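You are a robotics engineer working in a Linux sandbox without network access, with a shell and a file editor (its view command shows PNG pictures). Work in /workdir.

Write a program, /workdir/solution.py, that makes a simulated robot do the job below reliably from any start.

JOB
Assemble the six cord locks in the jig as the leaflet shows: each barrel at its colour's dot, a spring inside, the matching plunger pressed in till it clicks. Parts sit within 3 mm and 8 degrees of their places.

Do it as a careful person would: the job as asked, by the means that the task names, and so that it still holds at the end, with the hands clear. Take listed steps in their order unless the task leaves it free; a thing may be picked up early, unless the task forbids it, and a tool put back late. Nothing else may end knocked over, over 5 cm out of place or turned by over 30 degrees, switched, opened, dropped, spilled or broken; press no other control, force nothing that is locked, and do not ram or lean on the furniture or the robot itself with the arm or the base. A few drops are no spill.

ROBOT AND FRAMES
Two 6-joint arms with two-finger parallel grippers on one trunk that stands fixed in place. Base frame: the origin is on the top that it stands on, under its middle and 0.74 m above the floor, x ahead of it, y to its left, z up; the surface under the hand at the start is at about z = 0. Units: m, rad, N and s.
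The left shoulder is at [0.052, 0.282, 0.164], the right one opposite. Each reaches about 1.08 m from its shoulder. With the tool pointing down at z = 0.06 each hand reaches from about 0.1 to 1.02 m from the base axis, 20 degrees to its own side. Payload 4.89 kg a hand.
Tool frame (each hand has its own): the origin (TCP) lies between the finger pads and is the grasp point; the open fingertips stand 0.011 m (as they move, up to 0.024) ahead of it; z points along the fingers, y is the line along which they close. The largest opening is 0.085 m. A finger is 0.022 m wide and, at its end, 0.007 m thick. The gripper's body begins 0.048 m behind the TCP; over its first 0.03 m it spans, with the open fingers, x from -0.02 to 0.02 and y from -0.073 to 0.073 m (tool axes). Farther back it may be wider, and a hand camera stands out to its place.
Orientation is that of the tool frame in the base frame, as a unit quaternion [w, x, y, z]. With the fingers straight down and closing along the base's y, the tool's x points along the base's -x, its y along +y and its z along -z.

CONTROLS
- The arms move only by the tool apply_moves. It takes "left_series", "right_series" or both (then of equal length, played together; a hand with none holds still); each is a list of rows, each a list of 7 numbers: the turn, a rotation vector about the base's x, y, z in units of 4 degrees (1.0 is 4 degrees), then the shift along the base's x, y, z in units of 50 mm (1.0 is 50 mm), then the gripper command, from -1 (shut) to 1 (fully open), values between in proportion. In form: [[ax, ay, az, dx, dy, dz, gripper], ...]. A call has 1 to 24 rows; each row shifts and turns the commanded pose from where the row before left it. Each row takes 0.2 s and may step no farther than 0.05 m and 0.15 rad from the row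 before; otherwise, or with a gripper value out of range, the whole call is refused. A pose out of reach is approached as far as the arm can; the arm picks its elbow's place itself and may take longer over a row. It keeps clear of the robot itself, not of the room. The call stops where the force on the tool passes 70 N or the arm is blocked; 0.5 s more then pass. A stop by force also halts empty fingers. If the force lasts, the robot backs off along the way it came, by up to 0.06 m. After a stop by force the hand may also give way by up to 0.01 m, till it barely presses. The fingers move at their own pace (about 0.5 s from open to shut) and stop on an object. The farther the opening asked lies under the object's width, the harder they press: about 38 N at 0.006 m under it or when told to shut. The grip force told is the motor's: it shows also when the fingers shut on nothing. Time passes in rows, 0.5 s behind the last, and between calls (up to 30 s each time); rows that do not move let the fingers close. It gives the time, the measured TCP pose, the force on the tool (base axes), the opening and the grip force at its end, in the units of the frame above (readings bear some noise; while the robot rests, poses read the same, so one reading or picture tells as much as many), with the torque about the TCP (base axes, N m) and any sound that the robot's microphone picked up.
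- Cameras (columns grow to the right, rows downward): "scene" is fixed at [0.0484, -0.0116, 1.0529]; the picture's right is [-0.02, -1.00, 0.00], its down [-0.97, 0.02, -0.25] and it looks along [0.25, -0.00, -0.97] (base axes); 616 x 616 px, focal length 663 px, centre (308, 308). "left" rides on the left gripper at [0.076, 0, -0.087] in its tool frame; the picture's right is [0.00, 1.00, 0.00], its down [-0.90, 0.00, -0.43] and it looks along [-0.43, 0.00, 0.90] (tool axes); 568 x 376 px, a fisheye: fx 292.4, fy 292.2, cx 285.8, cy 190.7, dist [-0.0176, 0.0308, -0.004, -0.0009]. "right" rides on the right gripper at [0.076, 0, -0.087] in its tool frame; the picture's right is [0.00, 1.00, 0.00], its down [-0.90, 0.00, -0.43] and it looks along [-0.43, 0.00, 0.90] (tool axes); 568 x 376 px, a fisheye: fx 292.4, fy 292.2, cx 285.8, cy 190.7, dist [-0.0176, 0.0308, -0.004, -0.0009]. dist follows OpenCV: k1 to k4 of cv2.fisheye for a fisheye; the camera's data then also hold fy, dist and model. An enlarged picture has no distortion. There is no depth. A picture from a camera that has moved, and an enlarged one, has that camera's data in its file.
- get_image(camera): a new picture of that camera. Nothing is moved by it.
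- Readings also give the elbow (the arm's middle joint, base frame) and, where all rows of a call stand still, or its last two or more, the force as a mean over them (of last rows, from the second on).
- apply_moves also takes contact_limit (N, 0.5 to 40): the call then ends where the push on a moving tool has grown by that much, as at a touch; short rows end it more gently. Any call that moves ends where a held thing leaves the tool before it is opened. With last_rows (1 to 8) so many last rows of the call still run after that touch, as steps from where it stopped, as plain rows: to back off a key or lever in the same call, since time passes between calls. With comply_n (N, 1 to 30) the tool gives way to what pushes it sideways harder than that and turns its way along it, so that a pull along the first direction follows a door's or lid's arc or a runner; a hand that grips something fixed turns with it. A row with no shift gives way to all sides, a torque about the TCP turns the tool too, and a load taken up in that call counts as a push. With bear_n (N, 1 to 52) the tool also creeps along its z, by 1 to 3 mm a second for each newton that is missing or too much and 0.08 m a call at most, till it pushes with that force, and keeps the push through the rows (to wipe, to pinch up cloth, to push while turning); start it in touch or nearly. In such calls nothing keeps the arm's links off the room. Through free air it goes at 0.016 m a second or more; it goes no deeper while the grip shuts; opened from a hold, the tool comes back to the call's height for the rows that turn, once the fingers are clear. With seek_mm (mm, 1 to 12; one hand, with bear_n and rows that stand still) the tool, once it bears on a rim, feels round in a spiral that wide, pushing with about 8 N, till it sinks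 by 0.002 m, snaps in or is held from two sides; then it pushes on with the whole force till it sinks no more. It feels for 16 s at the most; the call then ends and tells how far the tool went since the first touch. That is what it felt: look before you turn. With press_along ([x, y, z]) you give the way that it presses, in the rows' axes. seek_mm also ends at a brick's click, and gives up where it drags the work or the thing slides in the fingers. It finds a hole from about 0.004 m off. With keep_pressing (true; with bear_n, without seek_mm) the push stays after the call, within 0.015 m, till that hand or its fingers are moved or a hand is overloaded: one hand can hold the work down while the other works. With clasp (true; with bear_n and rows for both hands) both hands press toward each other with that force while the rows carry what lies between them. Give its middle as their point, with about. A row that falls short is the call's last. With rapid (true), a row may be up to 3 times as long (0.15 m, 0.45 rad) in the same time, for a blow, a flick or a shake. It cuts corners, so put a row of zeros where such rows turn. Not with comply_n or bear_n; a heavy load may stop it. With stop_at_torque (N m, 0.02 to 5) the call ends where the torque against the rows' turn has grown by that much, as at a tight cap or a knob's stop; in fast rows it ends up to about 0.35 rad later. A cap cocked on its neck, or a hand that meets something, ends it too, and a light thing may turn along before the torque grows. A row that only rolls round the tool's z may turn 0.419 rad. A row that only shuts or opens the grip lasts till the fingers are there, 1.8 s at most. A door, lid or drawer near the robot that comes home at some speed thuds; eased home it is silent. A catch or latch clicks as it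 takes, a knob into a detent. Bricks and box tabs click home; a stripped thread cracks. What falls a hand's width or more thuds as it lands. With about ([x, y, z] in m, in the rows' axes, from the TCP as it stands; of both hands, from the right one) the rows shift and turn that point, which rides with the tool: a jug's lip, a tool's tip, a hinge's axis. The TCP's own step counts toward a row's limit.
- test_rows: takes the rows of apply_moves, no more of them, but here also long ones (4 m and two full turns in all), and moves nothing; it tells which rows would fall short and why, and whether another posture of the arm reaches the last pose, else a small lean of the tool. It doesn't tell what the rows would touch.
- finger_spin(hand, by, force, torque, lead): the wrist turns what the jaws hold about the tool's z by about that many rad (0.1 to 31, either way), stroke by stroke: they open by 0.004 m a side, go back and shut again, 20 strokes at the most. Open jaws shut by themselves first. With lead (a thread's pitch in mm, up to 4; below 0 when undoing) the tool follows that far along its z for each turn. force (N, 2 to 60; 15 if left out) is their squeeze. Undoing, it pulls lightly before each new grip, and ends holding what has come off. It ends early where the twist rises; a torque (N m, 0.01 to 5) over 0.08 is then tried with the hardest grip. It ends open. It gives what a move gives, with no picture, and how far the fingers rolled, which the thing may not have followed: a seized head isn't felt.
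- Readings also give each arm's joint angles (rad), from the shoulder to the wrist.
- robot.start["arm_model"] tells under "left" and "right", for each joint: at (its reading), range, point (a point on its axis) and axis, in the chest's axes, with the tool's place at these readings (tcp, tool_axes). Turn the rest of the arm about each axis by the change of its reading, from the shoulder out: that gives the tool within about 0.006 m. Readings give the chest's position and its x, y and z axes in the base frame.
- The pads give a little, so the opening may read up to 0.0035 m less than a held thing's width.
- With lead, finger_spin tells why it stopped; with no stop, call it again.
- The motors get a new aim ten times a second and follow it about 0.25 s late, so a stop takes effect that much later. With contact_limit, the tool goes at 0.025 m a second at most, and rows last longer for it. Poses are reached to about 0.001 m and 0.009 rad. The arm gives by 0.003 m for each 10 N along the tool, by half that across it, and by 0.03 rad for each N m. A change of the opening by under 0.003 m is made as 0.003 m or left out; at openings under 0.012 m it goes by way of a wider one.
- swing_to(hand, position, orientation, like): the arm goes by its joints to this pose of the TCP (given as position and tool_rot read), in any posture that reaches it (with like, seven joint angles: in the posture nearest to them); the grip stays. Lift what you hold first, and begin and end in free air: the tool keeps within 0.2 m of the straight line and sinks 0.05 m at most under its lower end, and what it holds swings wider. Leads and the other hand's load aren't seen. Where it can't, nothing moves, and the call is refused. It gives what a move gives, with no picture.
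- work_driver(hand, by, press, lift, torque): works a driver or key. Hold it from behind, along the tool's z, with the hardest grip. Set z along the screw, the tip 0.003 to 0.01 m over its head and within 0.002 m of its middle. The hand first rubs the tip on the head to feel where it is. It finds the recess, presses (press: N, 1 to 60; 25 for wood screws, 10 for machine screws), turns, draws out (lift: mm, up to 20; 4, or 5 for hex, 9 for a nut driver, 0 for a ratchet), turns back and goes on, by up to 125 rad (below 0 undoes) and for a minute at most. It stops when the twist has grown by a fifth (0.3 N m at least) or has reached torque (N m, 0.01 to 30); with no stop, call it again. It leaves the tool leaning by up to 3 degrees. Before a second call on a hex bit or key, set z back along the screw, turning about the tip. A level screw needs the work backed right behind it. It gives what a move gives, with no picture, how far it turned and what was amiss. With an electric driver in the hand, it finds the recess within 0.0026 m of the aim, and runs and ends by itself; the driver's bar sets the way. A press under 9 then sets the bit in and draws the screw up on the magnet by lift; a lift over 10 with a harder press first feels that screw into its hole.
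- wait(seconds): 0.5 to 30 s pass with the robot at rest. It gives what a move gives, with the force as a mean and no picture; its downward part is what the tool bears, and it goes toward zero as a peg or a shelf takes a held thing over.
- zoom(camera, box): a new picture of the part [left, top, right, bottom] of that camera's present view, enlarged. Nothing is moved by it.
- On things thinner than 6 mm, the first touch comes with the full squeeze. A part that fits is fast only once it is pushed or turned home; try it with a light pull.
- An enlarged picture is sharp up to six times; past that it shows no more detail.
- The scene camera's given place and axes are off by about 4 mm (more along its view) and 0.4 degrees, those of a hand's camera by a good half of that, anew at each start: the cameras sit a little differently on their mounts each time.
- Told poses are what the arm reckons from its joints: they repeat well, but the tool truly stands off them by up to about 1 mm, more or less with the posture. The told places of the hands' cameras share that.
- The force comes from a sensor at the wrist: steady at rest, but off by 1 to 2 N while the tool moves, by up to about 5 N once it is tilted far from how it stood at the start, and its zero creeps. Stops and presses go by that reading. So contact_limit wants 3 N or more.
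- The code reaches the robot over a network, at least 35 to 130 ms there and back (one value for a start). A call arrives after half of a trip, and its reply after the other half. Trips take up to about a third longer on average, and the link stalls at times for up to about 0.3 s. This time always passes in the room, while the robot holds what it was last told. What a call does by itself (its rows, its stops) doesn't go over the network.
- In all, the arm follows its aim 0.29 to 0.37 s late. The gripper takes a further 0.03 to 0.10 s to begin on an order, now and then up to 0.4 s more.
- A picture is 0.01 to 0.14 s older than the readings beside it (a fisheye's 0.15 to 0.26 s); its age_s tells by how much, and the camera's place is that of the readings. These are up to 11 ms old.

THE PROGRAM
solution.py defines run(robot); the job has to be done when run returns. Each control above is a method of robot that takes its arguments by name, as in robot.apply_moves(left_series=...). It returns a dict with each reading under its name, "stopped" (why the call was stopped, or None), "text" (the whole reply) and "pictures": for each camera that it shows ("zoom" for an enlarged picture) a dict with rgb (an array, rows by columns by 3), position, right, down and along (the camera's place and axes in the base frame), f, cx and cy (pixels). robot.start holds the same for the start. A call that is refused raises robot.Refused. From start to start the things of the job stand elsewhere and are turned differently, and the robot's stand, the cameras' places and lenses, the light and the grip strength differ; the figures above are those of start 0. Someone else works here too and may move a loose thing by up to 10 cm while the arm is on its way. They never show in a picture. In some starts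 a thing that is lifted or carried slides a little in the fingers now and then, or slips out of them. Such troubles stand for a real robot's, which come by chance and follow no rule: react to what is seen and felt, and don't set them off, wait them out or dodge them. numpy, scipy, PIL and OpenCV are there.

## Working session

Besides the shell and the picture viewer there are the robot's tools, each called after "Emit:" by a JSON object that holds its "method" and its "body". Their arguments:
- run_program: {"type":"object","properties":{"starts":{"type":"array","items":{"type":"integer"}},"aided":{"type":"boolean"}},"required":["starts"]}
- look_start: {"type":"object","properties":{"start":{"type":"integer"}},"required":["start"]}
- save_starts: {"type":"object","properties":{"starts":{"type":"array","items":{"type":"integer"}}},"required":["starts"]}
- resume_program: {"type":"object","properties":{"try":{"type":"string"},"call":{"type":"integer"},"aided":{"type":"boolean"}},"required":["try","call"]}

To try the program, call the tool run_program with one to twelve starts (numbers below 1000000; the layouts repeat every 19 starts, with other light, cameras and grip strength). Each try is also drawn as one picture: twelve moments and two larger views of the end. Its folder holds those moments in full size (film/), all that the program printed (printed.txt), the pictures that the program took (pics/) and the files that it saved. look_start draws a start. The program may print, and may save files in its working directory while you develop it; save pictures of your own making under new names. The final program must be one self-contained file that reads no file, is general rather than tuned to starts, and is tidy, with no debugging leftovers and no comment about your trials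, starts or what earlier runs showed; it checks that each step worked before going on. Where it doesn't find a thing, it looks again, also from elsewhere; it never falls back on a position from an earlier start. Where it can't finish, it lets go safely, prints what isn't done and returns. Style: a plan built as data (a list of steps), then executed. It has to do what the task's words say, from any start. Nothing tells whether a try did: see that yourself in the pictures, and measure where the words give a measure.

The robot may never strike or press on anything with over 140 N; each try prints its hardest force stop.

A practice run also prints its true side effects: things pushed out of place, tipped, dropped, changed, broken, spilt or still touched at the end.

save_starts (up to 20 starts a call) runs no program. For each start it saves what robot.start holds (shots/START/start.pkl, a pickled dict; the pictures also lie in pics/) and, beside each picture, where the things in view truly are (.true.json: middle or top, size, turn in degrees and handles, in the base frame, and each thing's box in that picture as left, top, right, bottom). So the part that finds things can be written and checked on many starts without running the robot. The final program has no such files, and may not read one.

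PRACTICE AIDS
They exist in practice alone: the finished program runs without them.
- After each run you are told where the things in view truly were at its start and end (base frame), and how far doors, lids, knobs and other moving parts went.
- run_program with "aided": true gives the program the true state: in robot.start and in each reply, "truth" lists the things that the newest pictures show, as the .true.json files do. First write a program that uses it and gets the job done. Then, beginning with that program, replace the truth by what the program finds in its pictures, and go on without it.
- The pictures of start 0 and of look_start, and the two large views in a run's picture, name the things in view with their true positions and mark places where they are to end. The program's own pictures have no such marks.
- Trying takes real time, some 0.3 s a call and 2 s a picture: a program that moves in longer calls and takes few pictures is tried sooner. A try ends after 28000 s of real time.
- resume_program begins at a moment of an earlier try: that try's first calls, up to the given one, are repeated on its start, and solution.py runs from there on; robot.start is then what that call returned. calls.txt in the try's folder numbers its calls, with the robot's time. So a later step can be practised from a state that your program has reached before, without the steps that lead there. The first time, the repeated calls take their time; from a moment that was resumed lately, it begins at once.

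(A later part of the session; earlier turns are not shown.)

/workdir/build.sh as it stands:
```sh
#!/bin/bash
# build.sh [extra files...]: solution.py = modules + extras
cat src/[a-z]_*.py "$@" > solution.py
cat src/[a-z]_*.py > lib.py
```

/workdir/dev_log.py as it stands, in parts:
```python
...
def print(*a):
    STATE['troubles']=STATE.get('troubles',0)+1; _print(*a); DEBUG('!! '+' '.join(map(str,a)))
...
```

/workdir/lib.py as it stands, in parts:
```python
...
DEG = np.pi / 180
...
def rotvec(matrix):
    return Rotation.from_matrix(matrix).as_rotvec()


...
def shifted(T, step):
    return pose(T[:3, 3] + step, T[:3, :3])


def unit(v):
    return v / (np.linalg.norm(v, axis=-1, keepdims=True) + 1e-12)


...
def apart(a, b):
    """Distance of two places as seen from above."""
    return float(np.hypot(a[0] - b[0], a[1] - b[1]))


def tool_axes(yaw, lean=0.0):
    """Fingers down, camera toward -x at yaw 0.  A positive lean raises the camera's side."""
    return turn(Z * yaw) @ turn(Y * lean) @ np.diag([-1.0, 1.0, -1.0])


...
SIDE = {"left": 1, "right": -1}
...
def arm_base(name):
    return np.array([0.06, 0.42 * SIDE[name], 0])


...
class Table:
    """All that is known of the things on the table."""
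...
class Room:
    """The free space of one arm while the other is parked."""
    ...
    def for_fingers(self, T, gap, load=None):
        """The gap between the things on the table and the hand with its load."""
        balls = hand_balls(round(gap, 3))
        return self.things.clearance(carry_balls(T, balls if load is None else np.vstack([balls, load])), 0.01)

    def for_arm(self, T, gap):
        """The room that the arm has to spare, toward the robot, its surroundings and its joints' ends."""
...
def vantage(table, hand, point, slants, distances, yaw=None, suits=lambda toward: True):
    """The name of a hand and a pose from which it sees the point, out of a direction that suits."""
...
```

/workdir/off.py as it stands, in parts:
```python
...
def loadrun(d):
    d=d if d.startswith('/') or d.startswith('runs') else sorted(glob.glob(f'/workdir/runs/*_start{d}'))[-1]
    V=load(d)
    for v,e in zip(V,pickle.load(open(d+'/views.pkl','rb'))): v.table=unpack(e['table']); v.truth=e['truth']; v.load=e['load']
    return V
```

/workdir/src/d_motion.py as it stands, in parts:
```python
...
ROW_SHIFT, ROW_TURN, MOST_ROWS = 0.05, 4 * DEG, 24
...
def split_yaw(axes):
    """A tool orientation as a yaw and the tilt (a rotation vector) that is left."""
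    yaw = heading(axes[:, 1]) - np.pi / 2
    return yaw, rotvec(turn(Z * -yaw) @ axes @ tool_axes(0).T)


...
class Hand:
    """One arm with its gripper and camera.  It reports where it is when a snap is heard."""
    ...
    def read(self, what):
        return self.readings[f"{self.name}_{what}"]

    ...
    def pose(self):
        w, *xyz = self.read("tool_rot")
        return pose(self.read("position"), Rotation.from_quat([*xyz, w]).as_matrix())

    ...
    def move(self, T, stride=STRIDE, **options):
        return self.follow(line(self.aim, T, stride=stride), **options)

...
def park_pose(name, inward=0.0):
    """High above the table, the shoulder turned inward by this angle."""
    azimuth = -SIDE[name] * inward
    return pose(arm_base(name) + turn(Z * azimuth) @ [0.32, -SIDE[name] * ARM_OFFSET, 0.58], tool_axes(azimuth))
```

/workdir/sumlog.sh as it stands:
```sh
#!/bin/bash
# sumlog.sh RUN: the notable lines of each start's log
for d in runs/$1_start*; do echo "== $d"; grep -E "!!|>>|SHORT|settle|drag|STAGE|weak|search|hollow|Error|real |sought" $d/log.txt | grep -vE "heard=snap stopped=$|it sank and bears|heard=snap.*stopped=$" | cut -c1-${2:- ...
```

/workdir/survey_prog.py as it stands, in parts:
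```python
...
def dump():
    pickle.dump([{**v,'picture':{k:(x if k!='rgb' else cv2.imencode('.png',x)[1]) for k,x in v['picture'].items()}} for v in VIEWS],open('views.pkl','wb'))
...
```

```bash
cd /workdir; ./sumlog.sh 024 700; sed -n 14,19p runs/024_start47/log.txt | cut -c1-150; sed -n 69,84p runs/023_start47/calls.txt | tr '\n' ';'; cat exp5.py | head -30
```

```text
== runs/024_start47
[106 v20 c77] hollow 18 110
[184 v25 c117] sought at [-1.  -2.   0.2]
[188 v25 c120] SHORT left aim [243.   40.9  83.9] -94/20 is [239.2  43.4  80.5] -94/20 J [0.94, 0.17, 0.0, 2.09, 2.0, 1.81, -0.66] t: 186.6
[228 v28 c142] sought at [-0.9 -1.3  0.1]
[525 v60 c359] SHORT right aim [244.4 -40.9 101.2] 90/-0 is [244.1 -41.6  93.9] 90/-0 J [0.79, -0.0, 0.0, 2.27, 2.27, 1.57, -0.78] t: 523.8
[532 v62 c365] yellow plunger for 1 at [330.7 -37.2   6.8] right c6.6 -40/-0>90/0 STAGE
[614 v68 c415] SHORT right aim [245.2   5.3 101.1] 90/0 is [244.2   4.8  93.3] 90/0 J [0.87, 0.1, 0.0, 2.16, 2.26, 1.57, -0.7] t: 612.5
[620 v70 c421] blue plunger for 2 at [ 166.6 -128.4    6.9] right c4.6 80/0>45/-0 STAGE
[696 v76 c471] SHORT right aim [245.8  49.8 101. ] -0/-0 is [244.4  48.5  87.7] -0/-0 J [0.93, 0.2, 0.0, 2.07, 2.27, 1.57, 0.93] t: 695.2
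[745 v81 c505] SHORT right aim [245.   95.2 101.2] -0/-0 is [244.9  93.8  92.7] -0/-0 J [0.98, 0.28, 0.0, 1.94, 2.22, 1.57, 0.98] t: 743.7
[791 v84 c534] SHORT left aim [246.  139.3 101.3] 0/-0 is [244.7 139.7  94.6] 0/-0 J [0.58, -0.24, 0.0, 2.47, 2.23, 1.57, 0.58] t: 790.0
[854 v89 c570] SHORT left aim [245.8 182.5 101.3] 0/0 is [244.7 183.6  95.2] 0/0 J [0.44, -0.37, 0.0, 2.55, 2.17, 1.57, 0.44] t: 852.9
[874 v95 c589] !! All six cord locks are assembled.
real 715 cpu 28
[84 v17 c67] content 0 yellow holds 0 dark 0.18 ring -0.3 rim 201
[100 v19 c74] inspect yellow barrel -> yellow barrel [232.3 376.4  17.5] axis [ 0.  0. 10.] x [-0.7 10.  -0. ] q 0.90
[106 v20 c77] hollow 18 110
[106 v20 c77] yellow barrel for 1 at [232.3 376.4  17.5] left c1.4 -176/-20>-0/-20 
[116 v21 c82] refit [-0.4 -0.1  0. ] 3 q 0.97
[122 v21 c87] grip gap 20.0 of 19.9 F 23.4 off [-0.5 -0.   1. ]
69 94.0 s apply_moves;70 95.2 s wait;71 95.2 s zoom;72 98.0 s apply_moves;73 99.1 s wait;74 101.3 s apply_moves;75 102.4 s wait;76 102.5 s zoom;77 105.2 s apply_moves;78 106.3 s wait;79 108.5 s apply_moves;80 109.6 s wait;81 109.7 s zoom;82 112.4 s apply_moves;83 113.5 s wait;84 115.7 s apply_moves;

np.set_printoptions(precision=1,suppress=True,linewidth=200)
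def run(robot):
    rd=dict(robot.start); H={n:Hand(robot,n,rd) for n in SIDE}; out=open('log.txt','w')
    Hand.is_at=lambda s,T:True
    for h in H.values(): h.move(shifted(h.aim,0.1*Z)); h.move(park_pose(h.name))
    h=H['left']; A=pose((0.3,0.1,0.15),tool_axes(0)); h.move(A); rng=np.random.default_rng(0)
    for mode in ('rows24','limit+wait','fix','fix+wait','far','longturn','twocalls'):
        s=[]
        for k in range(6):
            B=pose(A[:3,3]+rng.uniform(-0.03,0.03,3),A[:3,:3])
            if mode=='rows24': h.follow([shifted(A,(j+1)*0.02449*0.05*X) for j in range(24)])
            elif mode=='far': h.move(pose(A[:3,3]+[0.1,rng.uniform(-0.2,0.2),0],tool_axes(-1))); h.move(pose(A[:3,3]+[-0.1,0.05,0.1],tool_axes(0.5)))
            elif mode=='longturn': h.move(pose(B[:3,3],tool_axes(rng.uniform(-1.5,1.5),0.6))); h.move(pose(B[:3,3],tool_axes(rng.uniform(-1.5,1.5),-0.4)))
            else: h.move(B)
            if mode=='limit+wait': h.move(shifted(B,-0.02*Z),stride=3*MM,contact_limit=4); h.rest()
            if mode.startswith('fix'):
                h.move(shifted(B,np.array([0.5,-0.6,0.9])*MM))
                if mode=='fix+wait': h.rest()
            if mode=='twocalls': h.move(shifted(B,0.25*Z)); h.move(B,stride=0.008)
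            h.move(A)
            s.append(str((h.pose-A)[:3,3]*1000))
        print(mode,*s,rotvec(h.pose[:3,:3]@A[:3,:3].T)/DEG,file=out)
```

```bash
cd /workdir && cat > exp6.py <<'E'

def run(robot):
    s=robot.start; open('log.txt','w').write(s['text'][:900]+'\n'+str(s['left_joint angles'])+str(s['left_position']))
E
./build.sh exp6.py
```

```text
(no output)
```

Emit:
{"method": "resume_program", "body": {"try": "023_start47", "call": 72}}

```text
start 47: the program ran to its end; ended at 98 s after 0 calls; force stops 0; side effects: none; picture: runs/025_start47/film.png
truly, at the start (base frame, m): red barrel middle [0.276, 0.386, 0.018], turned -69.0 degrees; red barrel middle [0.222, 0.42, 0.018], turned -91.0 degrees; blue barrel middle [0.242, 0.332, 0.018], turned -74.0 degrees; blue barrel middle [0.266, 0.43, 0.018], turned -57.0 degrees; small spring middle [0.188, 0.063, 0.008], turned -149.0 degrees; yellow barrel middle [0.232, 0.376, 0.018], turned -83.0 degrees; yellow barrel middle [0.286, 0.343, 0.018], turned -66.0 degrees; red plunger middle [0.15, -0.218, 0.017], turned -90.0 degrees; red plunger middle [0.392, -0.132, 0.007], turned 46.0 degrees; blue plunger middle [0.167, -0.129, 0.007], turned 82.0 degrees; blue plunger middle [0.264, -0.206, 0.007], turned 145.0 degrees; yellow plunger middle [0.15, -0.263, 0.017], turned -90.0 degrees; yellow plunger middle [0.331, -0.038, 0.007], turned 141.0 degrees; leaflet middle [0.468, 0.165, 0.133], turned -92.0 degrees; spring holder middle [0.145, 0.07, 0.007], turned -90.0 degrees
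truly, at the end (base frame, m): red barrel middle [0.276, 0.386, 0.018], turned -69.0 degrees; red barrel middle [0.222, 0.42, 0.018], turned -91.0 degrees; blue barrel middle [0.242, 0.332, 0.018], turned -74.0 degrees; small spring middle [0.035, 0.157, 0.008], turned -7.0 degrees; blue barrel middle [0.266, 0.43, 0.018], turned -57.0 degrees; yellow barrel middle [0.232, 0.376, 0.018], turned -83.0 degrees; yellow barrel middle [0.245, -0.042, 0.026], turned 91.0 degrees; small spring middle [0.04, 0.114, 0.008], turned -153.0 degrees; red plunger middle [0.15, -0.218, 0.017], turned -90.0 degrees; red plunger middle [0.392, -0.132, 0.007], turned 46.0 degrees; blue plunger middle [0.167, -0.129, 0.007], turned 82.0 degrees; blue plunger middle [0.264, -0.206, 0.007], turned 145.0 degrees; yellow plunger middle [0.15, -0.263, 0.017], turned -90.0 degrees; yellow plunger middle [0.331, -0.038, 0.007], turned 141.0 degrees; barrel tray middle [0.254, 0.381, 0.006], turned -77.0 degrees; leaflet middle [0.468, 0.165, 0.133], turned -92.0 degrees
```

```bash
cd /workdir && cat runs/025_start47/log.txt; echo; cat > t9.py <<'E'
exec(open('off.py').read())
V=loadrun('runs/023_start47'); v=V[18]; tb=v.table
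class H: name=v.hand; aim=v.tool; gap=v.gap
part=min(tb.parts,key=lambda p:apart(p.place,v.focus))
for pt in (part.place,):
  name,T=vantage(tb,H,pt,np.array([25,-25,12,35])*DEG,[0.21,0.27,0.35],suits=lambda toward: toward @ unit(v.eye - part.place) < 0.77)
  print(name,T[:3,3],split_yaw(T[:3,:3]))
E
python3 t9.py
```

```text
t: 98.0
left_position: [0.2527, 0.361, 0.1507]
left_tool_rot: [0.036, -0.056, 0.998, 0.0]
left_force: [0.0, -0.3, 0.1]
left_torque: [0.05, 0.0, 0.0]
left_finger_gap: 0.0232
left_finger_force: 0.0
left_joint angles: [-0.476, -1.026, 0.0, 2.594, 1.634, 1.543, -0.365]
left_elbow: [-0.26, 0.2469, 0.3839]
left hand out of reach, approached as far as the arm can: row 9 (row 9: the arm would meet the robot's body; short by 0.0 m and 0.07 rad)
right_position: [0.3793, -0.2856, 0.5798]
right_tool_rot: [0.0, 0.003, 1.0, -0.002]
right_force: [-0.4, 0.3, -0.4]
right_torque: [-0.02, -0.06, -0.02]
right_finger_gap: 0.0852
right_finger_force: 0.1
right_joint angles: [0.003, -0.209, 0.0, 1.115, 0.906, 1.574, 0.009]
right_elbow: [-0.0292, -0.4129, 0.5801]
left joints allow a turn about the tool's z of: [2.618, 0.0]
chest position: [0.0001, -0.0001, 0.1641]
chest axes: [[1.0, 0.0, 0.0], [0.0, 1.0, 0.0], [
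[-0.476, -1.026, 0.0, 2.594, 1.634, 1.543, -0.365][0.2527, 0.361, 0.1507]
left [0.248 0.377 0.137] (np.float64(-3.1216927975910065), array([-0.   , -0.384, -0.   ]))
```

```bash
cd /workdir && cat > exp6.py <<'E'

import pickle,re
def DEBUG(s): pass
def DESC(T): return ''
STATE={'text':''}
def run(robot):
    rd=dict(robot.start); H={n:Hand(robot,n,rd,lambda p:0) for n in SIDE}; out=[]
    h=H['left']; h.move(shifted(h.aim,0.3*Z)); h.move(park_pose('left'))
    tb=Table(); rng=np.random.default_rng(0)
    for name in SIDE:
        h=H[name]; R=Room(tb,name); n=0
        while n<260:
            r,a=rng.uniform(0.1,0.34),rng.uniform(-1.9,1.3)*SIDE[name]
            T=pose(arm_base(name)+[r*np.cos(a),r*np.sin(a),rng.choice([0.04,0.08,0.14,0.22,0.35])],tool_axes(rng.uniform(-np.pi,np.pi),rng.uniform(-1,1)*rng.choice([0.3,0.9])))
            if T[0,3]<0 or R.for_arm(T,0.03)<0.002 or R.for_fingers(T,0.03)<0.003: continue
            route=R.route(h.aim,T,0.03)
            if route is None: continue
            n+=1
            idx=np.unique(np.linspace(0,len(route)-1,min(24,len(route))).round().astype(int)); P=[route[i] for i in idx]
            rows=[]; aim=h.aim
            for Q in P:
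                rows.append([*map(float,rotvec(Q[:3,:3]@aim[:3,:3].T)/ROW_TURN),*map(float,(Q[:3,3]-aim[:3,3])/ROW_SHIFT),-0.3]); aim=Q
            try: text=robot.test_rows(**{name+'_series':rows})['text']
            except robot.Refused as e: text='REFUSED '+str(e)
            out.append((name,P,text))
    pickle.dump(out,open('reach.pkl','wb'))
E
./build.sh exp6.py
```

```text
(no output)
```

Emit:
{"method": "resume_program", "body": {"try": "023_start47", "call": 72}}

```text
start 47: the program crashed; ended at 98 s after 0 calls; force stops 0; side effects: none; picture: runs/026_start47/film.png
truly, at the start (base frame, m): red barrel middle [0.276, 0.386, 0.018], turned -69.0 degrees; red barrel middle [0.222, 0.42, 0.018], turned -91.0 degrees; blue barrel middle [0.242, 0.332, 0.018], turned -74.0 degrees; blue barrel middle [0.266, 0.43, 0.018], turned -57.0 degrees; small spring middle [0.188, 0.063, 0.008], turned -149.0 degrees; yellow barrel middle [0.232, 0.376, 0.018], turned -83.0 degrees; yellow barrel middle [0.286, 0.343, 0.018], turned -66.0 degrees; red plunger middle [0.15, -0.218, 0.017], turned -90.0 degrees; red plunger middle [0.392, -0.132, 0.007], turned 46.0 degrees; blue plunger middle [0.167, -0.129, 0.007], turned 82.0 degrees; blue plunger middle [0.264, -0.206, 0.007], turned 145.0 degrees; yellow plunger middle [0.15, -0.263, 0.017], turned -90.0 degrees; yellow plunger middle [0.331, -0.038, 0.007], turned 141.0 degrees; leaflet middle [0.468, 0.165, 0.133], turned -92.0 degrees; spring holder middle [0.145, 0.07, 0.007], turned -90.0 degrees
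truly, at the end (base frame, m): red barrel middle [0.276, 0.386, 0.018], turned -69.0 degrees; small spring middle [0.091, 0.201, 0.008], turned -57.0 degrees; red barrel middle [0.222, 0.42, 0.018], turned -91.0 degrees; blue barrel middle [0.242, 0.332, 0.018], turned -74.0 degrees; small spring middle [0.035, 0.157, 0.008], turned -7.0 degrees; blue barrel middle [0.266, 0.43, 0.018], turned -57.0 degrees; small spring middle [0.188, 0.063, 0.008], turned -149.0 degrees; yellow barrel middle [0.232, 0.376, 0.018], turned -83.0 degrees; yellow barrel middle [0.245, -0.042, 0.026], turned 91.0 degrees; small spring middle [0.04, 0.114, 0.008], turned -153.0 degrees; red plunger middle [0.15, -0.218, 0.017], turned -90.0 degrees; red plunger middle [0.392, -0.132, 0.007], turned 46.0 degrees; blue plunger middle [0.167, -0.129, 0.007], turned 82.0 degrees; blue plunger middle [0.264, -0.206, 0.007], turned 145.0 degrees; yellow plunger middle [0.15, -0.263, 0.017], turned -90.0 degrees; yellow plunger middle [0.331, -0.038, 0.007], turned 141.0 degrees
Traceback (most recent call last):
  File "solution.py", line 1925, in run
    rd=dict(robot.start); H={n:Hand(robot,n,rd,lambda p:0) for n in SIDE}; out=[]
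                               ~~~~^^^^^^^^^^^^^^^^^^^^^^^
  File "solution.py", line 352, in __init__
    self.lens = robot.start["pictures"][name]
                ~~~~~~~~~~~~~~~~~~~~~~~^^^^^^
KeyError: 'left'
```

```bash
cd /workdir && ls && cat build.sh && wc -l src/*.py
```

```text
ba.py
ba15.npy
ba2.py
build.sh
dev_log.py
dev_x.py
e1.py
ed.py
exp1.py
exp2.py
exp3.py
exp4.py
exp5.py
exp6.py
exp_base.py
explib.py
fing.py
geo.py
grid.py
lib.py
lst.py
mont.py
off.py
parts.py
pics
runs
shots
solution.py
src
start0
sumlog.sh
survey_prog.py
t1.py
t2.py
t3.py
t4.py
t5.py
t6.py
t7.py
t8.py
t9.py
t_plan.py
t_survey.py
tables.pkl
v
#!/bin/bash
# build.sh [extra files...]: solution.py = modules + extras
cat src/[a-z]_*.py "$@" > solution.py
cat src/[a-z]_*.py > lib.py
  133 src/a_core.py
  117 src/b_body.py
   72 src/c_camera.py
  135 src/d_motion.py
  149 src/e_fit.py
  123 src/f_parts.py
  252 src/g_table.py
  151 src/h_close.py
  297 src/i_plan.py
  489 src/j_work.py
 1918 total
```

```bash
cd /workdir && cat src/a_core.py src/b_body.py src/c_camera.py src/d_motion.py
```

```text
"""Assembles six cord locks in their jig: barrels, then springs, then plungers.

The hand cameras survey the table.  Each part is then looked at closely, gripped
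in a way that suits both its place and its seat, measured in the fingers, set in
by feel and checked.  Units are m, rad and N; poses are 4x4 matrices.
"""
from collections import Counter
from collections.abc import Callable
from contextlib import suppress
from dataclasses import dataclass, field, replace
from functools import lru_cache, partial
from itertools import combinations, product

import cv2
import numpy as np
from scipy.ndimage import binary_fill_holes, map_coordinates
from scipy.spatial.transform import Rotation

MM = 1e-3
DEG = np.pi / 180
X, Y, Z = np.eye(3)


class Trouble(Exception):
    """A step went wrong in a way that a new attempt may mend."""


# ---------------------------------------------------------------- geometry

def turn(vector):
    return Rotation.from_rotvec(vector).as_matrix()


def rotvec(matrix):
    return Rotation.from_matrix(matrix).as_rotvec()


def pose(place=(0, 0, 0), axes=None):
    out = np.eye(4)
    out[:3, 3] = place
    if axes is not None:
        out[:3, :3] = axes
    return out


def inverse(T):
    return pose(-T[:3, :3].T @ T[:3, 3], T[:3, :3].T)


def carry(T, points):
    return np.asarray(points) @ T[:3, :3].T + T[:3, 3]


def shifted(T, step):
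    return pose(T[:3, 3] + step, T[:3, :3])


def unit(v):
    return v / (np.linalg.norm(v, axis=-1, keepdims=True) + 1e-12)


def cross(a, b):
    return np.array([a[1] * b[2] - a[2] * b[1], a[2] * b[0] - a[0] * b[2], a[0] * b[1] - a[1] * b[0]])


def wrap(angle):
    return (angle + np.pi) % (2 * np.pi) - np.pi


def heading(v):
    return np.arctan2(v[1], v[0])


def apart(a, b):
    """Distance of two places as seen from above."""
    return float(np.hypot(a[0] - b[0], a[1] - b[1]))


def tool_axes(yaw, lean=0.0):
    """Fingers down, camera toward -x at yaw 0.  A positive lean raises the camera's side."""
    return turn(Z * yaw) @ turn(Y * lean) @ np.diag([-1.0, 1.0, -1.0])


@dataclass
class Box:
    """An obstacle: a box with rounded edges."""
    frame: np.ndarray
    half: tuple
    radius: float = 0.0

    def distance(self, points):
        return Crowd([self]).distances(points)[0].reshape(np.shape(points)[:-1])

    def corners(self):
        signs = np.array([[x, y, z] for x in (-1, 1) for y in (-1, 1) for z in (-1, 1)])
        return carry(self.frame, signs * self.half)


def capsule(a, b, radius):
    a, b = np.asarray(a, float), np.asarray(b, float)
    z = unit(b - a)
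    x = unit(cross(z, X if abs(z[0]) < 0.9 else Y))
    return Box(pose((a + b) / 2, np.c_[x, cross(z, x), z]), (radius, radius, np.linalg.norm(b - a) / 2 + radius), radius)


class Crowd:
    """Many boxes, asked all at once."""

    def __init__(self, boxes):
        self.frames = np.array([box.frame for box in boxes])
        self.halves = np.array([box.half for box in boxes])[:, None]
        self.radii = np.array([box.radius for box in boxes])[:, None]

    def distances(self, points, which=slice(None)):
        frames, radii = self.frames[which], self.radii[which]
        q = np.abs((points - frames[:, None, :3, 3]) @ frames[:, :3, :3]) - self.halves[which] + radii[..., None]
        return np.linalg.norm(np.maximum(q, 0), axis=-1) + np.minimum(q.max(-1), 0) - radii

    def clearance(self, balls, far=0.03):
        """The least gap to these balls (rows of x, y, z, radius), capped at far."""
        middle = (balls[:, :3].min(0) + balls[:, :3].max(0)) / 2
        spread = np.max(np.linalg.norm(balls[:, :3] - middle, axis=1) + balls[:, 3])
        near = self.distances(middle)[:, 0] < spread + far
        return float(np.min(self.distances(balls[:, :3], near) - balls[:, 3], initial=far))


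def balls_along(a, b, radius, spacing):
    count = max(2, int(np.ceil(np.linalg.norm(np.subtract(b, a)) / spacing)) + 1)
    return np.c_[np.linspace(a, b, count), np.full(count, radius)]


def carry_balls(T, balls):
    return np.c_[carry(T, balls[:, :3]), balls[:, 3]]


# ---------------------------------------------------------------- the robot's shape

SIDE = {"left": 1, "right": -1}
OTHER = {"left": "right", "right": "left"}
FULL_GAP = 0.085
PAD_HALF, PAD_LENGTH, PAD_THICK, PAD_CORNER = 0.011, 0.03735, 0.0066, 0.0048
UPPER_ARM, FOREARM, ARM_OFFSET, WRIST_LINK, TOOL_LENGTH, SHOULDER_Z = 0.425, 0.392, 0.134, 0.1, 0.242, 0.163
JOINT_RANGE = np.array([[-2.96, 2.96], [-1.65, 1.95], [0.04, 2.86], [-1.15, 4.76], [0.0, 2.96], [-3.05, 3.05]])
MAST = [Box(pose((0, 0, 0.02)), (0.05, 0.05, 0.06), 0.04),
        Box(pose((-0.025, 0, 0.089)), (0.095, 0.026, 0.011)),
        capsule((0, 0, 0.1), (-0.165, 0, 0.85), 0.02),
        Box(pose((-0.12, 0, 0.88)), (0.08, 0.07, 0.07), 0.02)]


def tip(gap):
    """How far the fingertips stand ahead of the TCP at this opening."""
    return np.sqrt(0.0575 ** 2 - (gap / 2 - 0.0057) ** 2) - 0.0331


def pad_outline(gap):
    """The corners of a pad's face as (x, z) in the tool frame."""
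    arc = np.linspace(0, np.pi / 2, 6)
    corner = np.c_[PAD_HALF - PAD_CORNER * (1 - np.cos(arc)), tip(gap) - PAD_CORNER * (1 - np.sin(arc))]
    root = tip(gap) - PAD_LENGTH
    return np.vstack([[[PAD_HALF, root]], corner, corner[::-1] * [-1, 1], [[-PAD_HALF, root]]])


@lru_cache(maxsize=None)
def hand_balls(gap):
    """The gripper and its camera as balls in the tool frame."""
    y, end, outline = gap / 2, tip(gap), pad_outline(gap)
    finger = [balls_along((a[0], face, a[1]), (b[0], face, b[1]), 0, 0.005)
              for a, b in zip(outline, outline[1:]) for face in (y, y + PAD_THICK)]
    for x in (-0.0045, 0.0045):
        finger.append(balls_along((x, y + 0.0095, end - 0.007), (x, y + 0.0095, end - 0.04), 0.0035, 0.005))
    for x in (-0.013, 0, 0.013):
        finger.append(balls_along((x, y + 0.007, end - 0.044), (x, 0.013, -0.064), 0.0075, 0.01))
    for x in (-0.008, 0.008):
        finger.append(balls_along((x, y + 0.025, end - 0.05), (x, 0.056 + 0.09 * gap, -0.076 - 0.2 * gap), 0.008, 0.01))
    finger = np.vstack(finger)
    body = [balls_along((0, -0.022, -0.068), (0, 0.022, -0.068), 0.022, 0.015),
            balls_along((0, 0, -0.11), (0, 0, -0.15), 0.043, 0.02),
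            balls_along((0.082, -0.006, -0.099), (0.082, 0.006, -0.099), 0.019, 0.012),
            balls_along((0.04, 0, -0.12), (0.07, 0, -0.105), 0.009, 0.01),
            balls_along((-0.044, 0, -0.092), (-0.044, 0, -0.11), 0.021, 0.01)]
    return np.vstack([finger, finger * [1, -1, 1, 1], *body])


def arm_base(name):
    return np.array([0.06, 0.42 * SIDE[name], 0])


def arm_posture(name, T):
    """Joint angles and link capsules (from, to, radius) for a tool pose, or None out of reach."""
    side, base = SIDE[name], arm_base(name)
    along = T[:3, 2]
    wrist = T[:3, 3] - TOOL_LENGTH * along
    if apart(wrist, base) < ARM_OFFSET + 0.01:
        return None
    azimuth = heading(wrist - base) + side * np.arcsin(ARM_OFFSET / apart(wrist, base))
    out = np.array([np.cos(azimuth), np.sin(azimuth), 0])
    inward = -side * cross(Z, out)
    link = unit(-side * cross(along, inward))
    hub = base + Z * SHOULDER_Z
    reach = wrist - WRIST_LINK * link - hub
    r, h = reach @ out, reach[2]
    bend = (r * r + h * h - UPPER_ARM ** 2 - FOREARM ** 2) / (2 * UPPER_ARM * FOREARM)
    if abs(bend) > 1:
        return None
    elbow = np.arccos(bend)
    lift = np.arctan2(r, h) - np.arctan2(FOREARM * np.sin(elbow), UPPER_ARM + FOREARM * bend)
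    pitch = lift + elbow - np.arctan2(-link[2], link @ out)
    roll = side * np.arctan2(cross(link, T[:3, 0]) @ along, -link @ T[:3, 0])
    joints = np.array([-side * wrap(azimuth), lift, elbow, wrap(pitch - 1.8) + 1.8,
                       np.arccos(np.clip(along @ inward, -1, 1)), roll])
    knee = hub + UPPER_ARM * (np.sin(lift) * out + np.cos(lift) * Z)
    root = hub + r * out + h * Z
    links = [(base + 0.06 * Z, hub + 0.02 * Z, 0.062),
             (hub + 0.04 * inward, hub + 0.15 * inward, 0.062),
             (hub + 0.138 * inward, knee + 0.138 * inward, 0.052),
             (knee + 0.02 * inward, knee + 0.15 * inward, 0.06),
             (knee + 0.007 * inward, root + 0.007 * inward, 0.042),
             (root - 0.01 * inward, root + 0.12 * inward, 0.042),
             (root + ARM_OFFSET * inward - 0.015 * link, wrist, 0.042),
             (wrist - 0.02 * along, wrist + 0.09 * along, 0.042)]
    return joints, links


def joint_margin(joints):
    return float(min(np.min(joints - JOINT_RANGE[:, 0]), np.min(JOINT_RANGE[:, 1] - joints)))


def body_solids(tools):
    """Convex solids that cover the mast and the arms' lower links, for these tool poses."""
    globe = unit(np.array([v for v in product((-1, 0, 1), repeat=3) if any(v)], float)) * 1.1
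    rim = turn(np.outer(np.arange(16), Z) * np.pi / 8) @ X
    solids = [MAST[1].corners(), np.vstack([0.047 * rim, 0.04 * rim + 0.03 * Z])]
    for name, T in tools.items():
        solids.append(arm_base(name) + np.vstack([0.078 * rim, 0.065 * rim + 0.1 * Z]))
        solids += [np.vstack([a + radius * globe, b + radius * globe]) for a, b, radius in arm_posture(name, T)[1][:4]]
    return solids


def link_balls(links):
    share = np.linspace(0, 1, 9)[:, None]
    return np.vstack([np.c_[a + share * (b - a), np.full(len(share), radius)] for a, b, radius in links])


def link_gap(balls, links):
    """The least gap between balls and links."""
    gaps = []
    for a, b, radius in links:
        share = np.clip((balls[:, :3] - a) @ (b - a) / ((b - a) @ (b - a)), 0, 1)
        gaps.append(np.min(np.linalg.norm(balls[:, :3] - a - share[:, None] * (b - a), axis=1) - balls[:, 3]) - radius)
    return min(gaps)


# ---------------------------------------------------------------- cameras

CAMERA_TILT = np.arctan2(0.4305, 0.9026)
CAMERA_MOUNT = pose((0.076, 0, -0.087), turn(Y * -CAMERA_TILT) @ np.array([Y, -X, Z]).T)


class View:
    """A picture, the place of the camera that took it, and the hand that carried the camera."""

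    def __init__(self, picture, tool, mount, gap, focus=None):
        self.picture, self.tool, self.mount, self.gap = picture, tool, mount, gap
        self.rgb = picture["rgb"]
        self.size = np.array(self.rgb.shape[1::-1])
        self.focal = np.array([picture["f"], picture.get("fy", picture["f"])])
        self.centre = np.array([picture["cx"], picture["cy"]])
        self.warp = None
        if picture.get("model") == "fisheye":
            angle = np.linspace(0, 1.45, 146)
            self.warp = angle, angle * np.polyval([*picture["dist"][::-1], 1], angle ** 2)
        self.frame = tool @ mount
        self.eye = self.frame[:3, 3]
        self.focus = self.at_height(self.size / 2, 0) if focus is None else focus
        self.body, self.layers = [], {}

    def project(self, points):
        p = (np.asarray(points) - self.eye) @ self.frame[:3, :3]
        if self.warp is None:
            return self.centre + self.focal * p[..., :2] / np.maximum(p[..., 2:], 1e-3)
        side = np.linalg.norm(p[..., :2], axis=-1, keepdims=True) + 1e-12
        return self.centre + self.focal * p[..., :2] / side * np.interp(np.arctan2(side, p[..., 2:]), *self.warp)

    def rays(self, pixels):
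        p = (np.asarray(pixels, float) - self.centre) / self.focal
        ahead = np.ones_like(p[..., :1])
        if self.warp is not None:
            side = np.linalg.norm(p, axis=-1, keepdims=True) + 1e-12
            angle = np.interp(side, *self.warp[::-1])
            p, ahead = p / side * np.sin(angle), np.cos(angle)
        return unit(np.concatenate([p, ahead], -1)) @ self.frame[:3, :3].T

    def at_height(self, pixels, z):
        """Where the rays through these pixels come down to the height z."""
        rays = self.rays(pixels)
        return self.eye + rays * (z - self.eye[2]) / np.minimum(rays[..., 2:], -1e-3)

    def scale(self, point):
        """Pixels per metre at this point."""
        across = unit(cross(self.frame[:3, 1], point - self.eye))
        return float(np.linalg.norm(self.project(point + MM * across) - self.project(point))) / MM

    def shows(self, pixels, margin=0):
        return np.all((pixels >= margin) & (pixels <= self.size - 1 - margin), axis=-1)

    def mask(self, solids, grow=0):
        """The pixels that these convex solids (arrays of corners) cover."""
        out = np.zeros(self.rgb.shape[:2], np.uint8)
        for solid in solids:
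            ahead = solid[(solid - self.eye) @ self.frame[:3, 2] > 0.01]
            if len(ahead) > 2:
                hull = cv2.convexHull(np.clip(self.project(ahead), -2e4, 2e4).astype(np.float32))
                cv2.fillConvexPoly(out, np.round(hull * 8).astype(np.int32), 1, cv2.LINE_8, 3)
        if grow:
            out = cv2.dilate(out, cv2.getStructuringElement(cv2.MORPH_ELLIPSE, (2 * grow + 1,) * 2))
        return out

    def sample(self, image, pixels):
        where = [pixels[..., 1], pixels[..., 0]]
        if image.ndim == 2:
            return map_coordinates(image, where, order=1, mode="nearest", output=np.float32)
        return np.stack([self.sample(image[..., k], pixels) for k in range(image.shape[2])], -1)


# ---------------------------------------------------------------- moving the hands

ROW_SHIFT, ROW_TURN, MOST_ROWS = 0.05, 4 * DEG, 24
STRIDE, SWIVEL = 0.04, 0.14


def split_yaw(axes):
    """A tool orientation as a yaw and the tilt (a rotation vector) that is left."""
    yaw = heading(axes[:, 1]) - np.pi / 2
    return yaw, rotvec(turn(Z * -yaw) @ axes @ tool_axes(0).T)


def line(a, b, laps=0, stride=STRIDE):
    """Poses from a (left out) to b, a row apart; the yaw goes so many laps the long way round."""
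    (yaw, tilt), (end_yaw, end_tilt) = split_yaw(a[:3, :3]), split_yaw(b[:3, :3])
    spin = wrap(end_yaw - yaw) + 2 * np.pi * laps
    step = b[:3, 3] - a[:3, 3]
    count = int(max(np.linalg.norm(step) / stride, np.hypot(spin, np.linalg.norm(end_tilt - tilt)) / SWIVEL)) + 1
    return [pose(a[:3, 3] + s * step, turn(Z * (yaw + s * spin)) @ turn(tilt + s * (end_tilt - tilt)) @ tool_axes(0))
            for s in np.arange(1, count + 1) / count]


class Hand:
    """One arm with its gripper and camera.  It reports where it is when a snap is heard."""

    def __init__(self, robot, name, readings, report_snap):
        self.robot, self.name, self.readings, self.report_snap = robot, name, readings, report_snap
        self.lens = robot.start["pictures"][name]
        self.mount, self.mount_share = CAMERA_MOUNT, 0.0
        self.aim = self.pose
        self.asked = FULL_GAP
        self.rested = True

    def read(self, what):
        return self.readings[f"{self.name}_{what}"]

    @property
    def pose(self):
        w, *xyz = self.read("tool_rot")
        return pose(self.read("position"), Rotation.from_quat([*xyz, w]).as_matrix())

    @property
    def gap(self):
        return self.read("finger_gap")

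    def take_in(self, reply):
        self.readings.update(reply)
        if "snap" in str(reply.get("heard")):
            self.report_snap(self.read("position"))
        return reply["stopped"]

    def send(self, rows, **options):
        """Plays the rows; returns why they were stopped, if they were."""
        grip = float(np.clip(2 * self.asked / FULL_GAP - 1, -1, 1))
        series = [[*map(float, row), grip] for row in rows]
        self.rested = False
        return self.take_in(self.robot.apply_moves(**{f"{self.name}_series": series}, **options))

    def follow(self, poses, **options):
        """Goes through the poses, or as far as it gets; returns why it was stopped, if it was."""
        for first in range(0, len(poses), MOST_ROWS):
            rows, aim = [], self.aim
            for T in poses[first:first + MOST_ROWS]:
                # The robot takes three decimals; what is rounded off goes into the next row.
                row = np.round([*rotvec(T[:3, :3] @ aim[:3, :3].T) / ROW_TURN, *(T[:3, 3] - aim[:3, 3]) / ROW_SHIFT], 3)
                aim = pose(aim[:3, 3] + row[3:] * ROW_SHIFT, turn(row[:3] * ROW_TURN) @ aim[:3, :3])
                rows.append(row)
            stopped = self.send(rows, **options)
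            self.aim = self.pose if stopped else aim
            if not self.is_at(self.aim):
                self.rest()
            if stopped or not self.is_at(self.aim):
                if not stopped: DEBUG(f'SHORT {self.name} aim {self.aim[:3, 3] * 1000} {DESC(self.aim)} is {self.pose[:3, 3] * 1000} {DESC(self.pose)} J {np.round(self.read("joint angles"), 2).tolist()} {STATE["text"][:420]}')
                self.aim = self.pose
                return stopped

    def is_at(self, T):
        error = inverse(T) @ self.pose
        return np.linalg.norm(error[:3, 3]) < 3 * MM and np.linalg.norm(rotvec(error[:3, :3])) < 2 * DEG

    def move(self, T, stride=STRIDE, **options):
        return self.follow(line(self.aim, T, stride=stride), **options)

    def bear(self, force, rows, **options):
        """Pushes straight down with this force."""
        self.send([[0] * 6] * rows, bear_n=force, press_along=[0, 0, -1], **options)
        self.aim = self.pose

    def grip(self, gap):
        if gap != self.asked:
            self.asked = gap
            self.send([[0] * 6])

    def rest(self):
        if not self.rested:
            self.take_in(self.robot.wait(seconds=0.5))
            self.rested = True

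    def blind_view(self, tool=None):
        """What the camera would cover from this pose, without a picture taken."""
        return View(self.lens, self.pose if tool is None else tool, self.mount, self.gap)

    def look(self, points=None):
        """A picture: the whole of it, or enlarged to hold these points."""
        self.rest()
        if points is None:
            picture = self.robot.get_image(camera=self.name)["pictures"][self.name]
        else:
            view = self.blind_view()
            pixels = view.project(points)
            half = np.clip(np.ptp(pixels, axis=0).max() / 2, view.size[0] / 12, view.size[1] / 2 - 1)
            middle = np.clip((pixels.min(0) + pixels.max(0)) / 2, half, view.size - half)
            box = [int(v) for v in (*(middle - half), *(middle + half))]
            picture = self.robot.zoom(camera=self.name, box=box)["pictures"]["zoom"]
        told = Rotation.from_matrix(np.c_[picture["right"], picture["down"], picture["along"]]).as_matrix()
        tool = pose(self.read("position"), told @ CAMERA_MOUNT[:3, :3].T)
        drift = inverse(self.aim) @ tool
        self.aim = self.aim @ pose(drift[:3, 3] / 2, turn(rotvec(drift[:3, :3]) / 2))
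        return View(picture, tool, self.mount, self.gap, None if points is None else np.mean(points, 0))


def viewpoint(point, yaw, slant, distance):
    """The tool pose whose camera sees the point clear of the fingers, this far off the plumb line."""
    off_axis = 13 * DEG
    axes = tool_axes(yaw, off_axis - slant)
    sight = axes @ [-np.sin(off_axis), 0, np.cos(off_axis)]
    return pose(point - distance * sight - axes @ CAMERA_MOUNT[:3, 3], axes)


def park_pose(name, inward=0.0):
    """High above the table, the shoulder turned inward by this angle."""
    azimuth = -SIDE[name] * inward
    return pose(arm_base(name) + turn(Z * azimuth) @ [0.32, -SIDE[name] * ARM_OFFSET, 0.58], tool_axes(azimuth))
```

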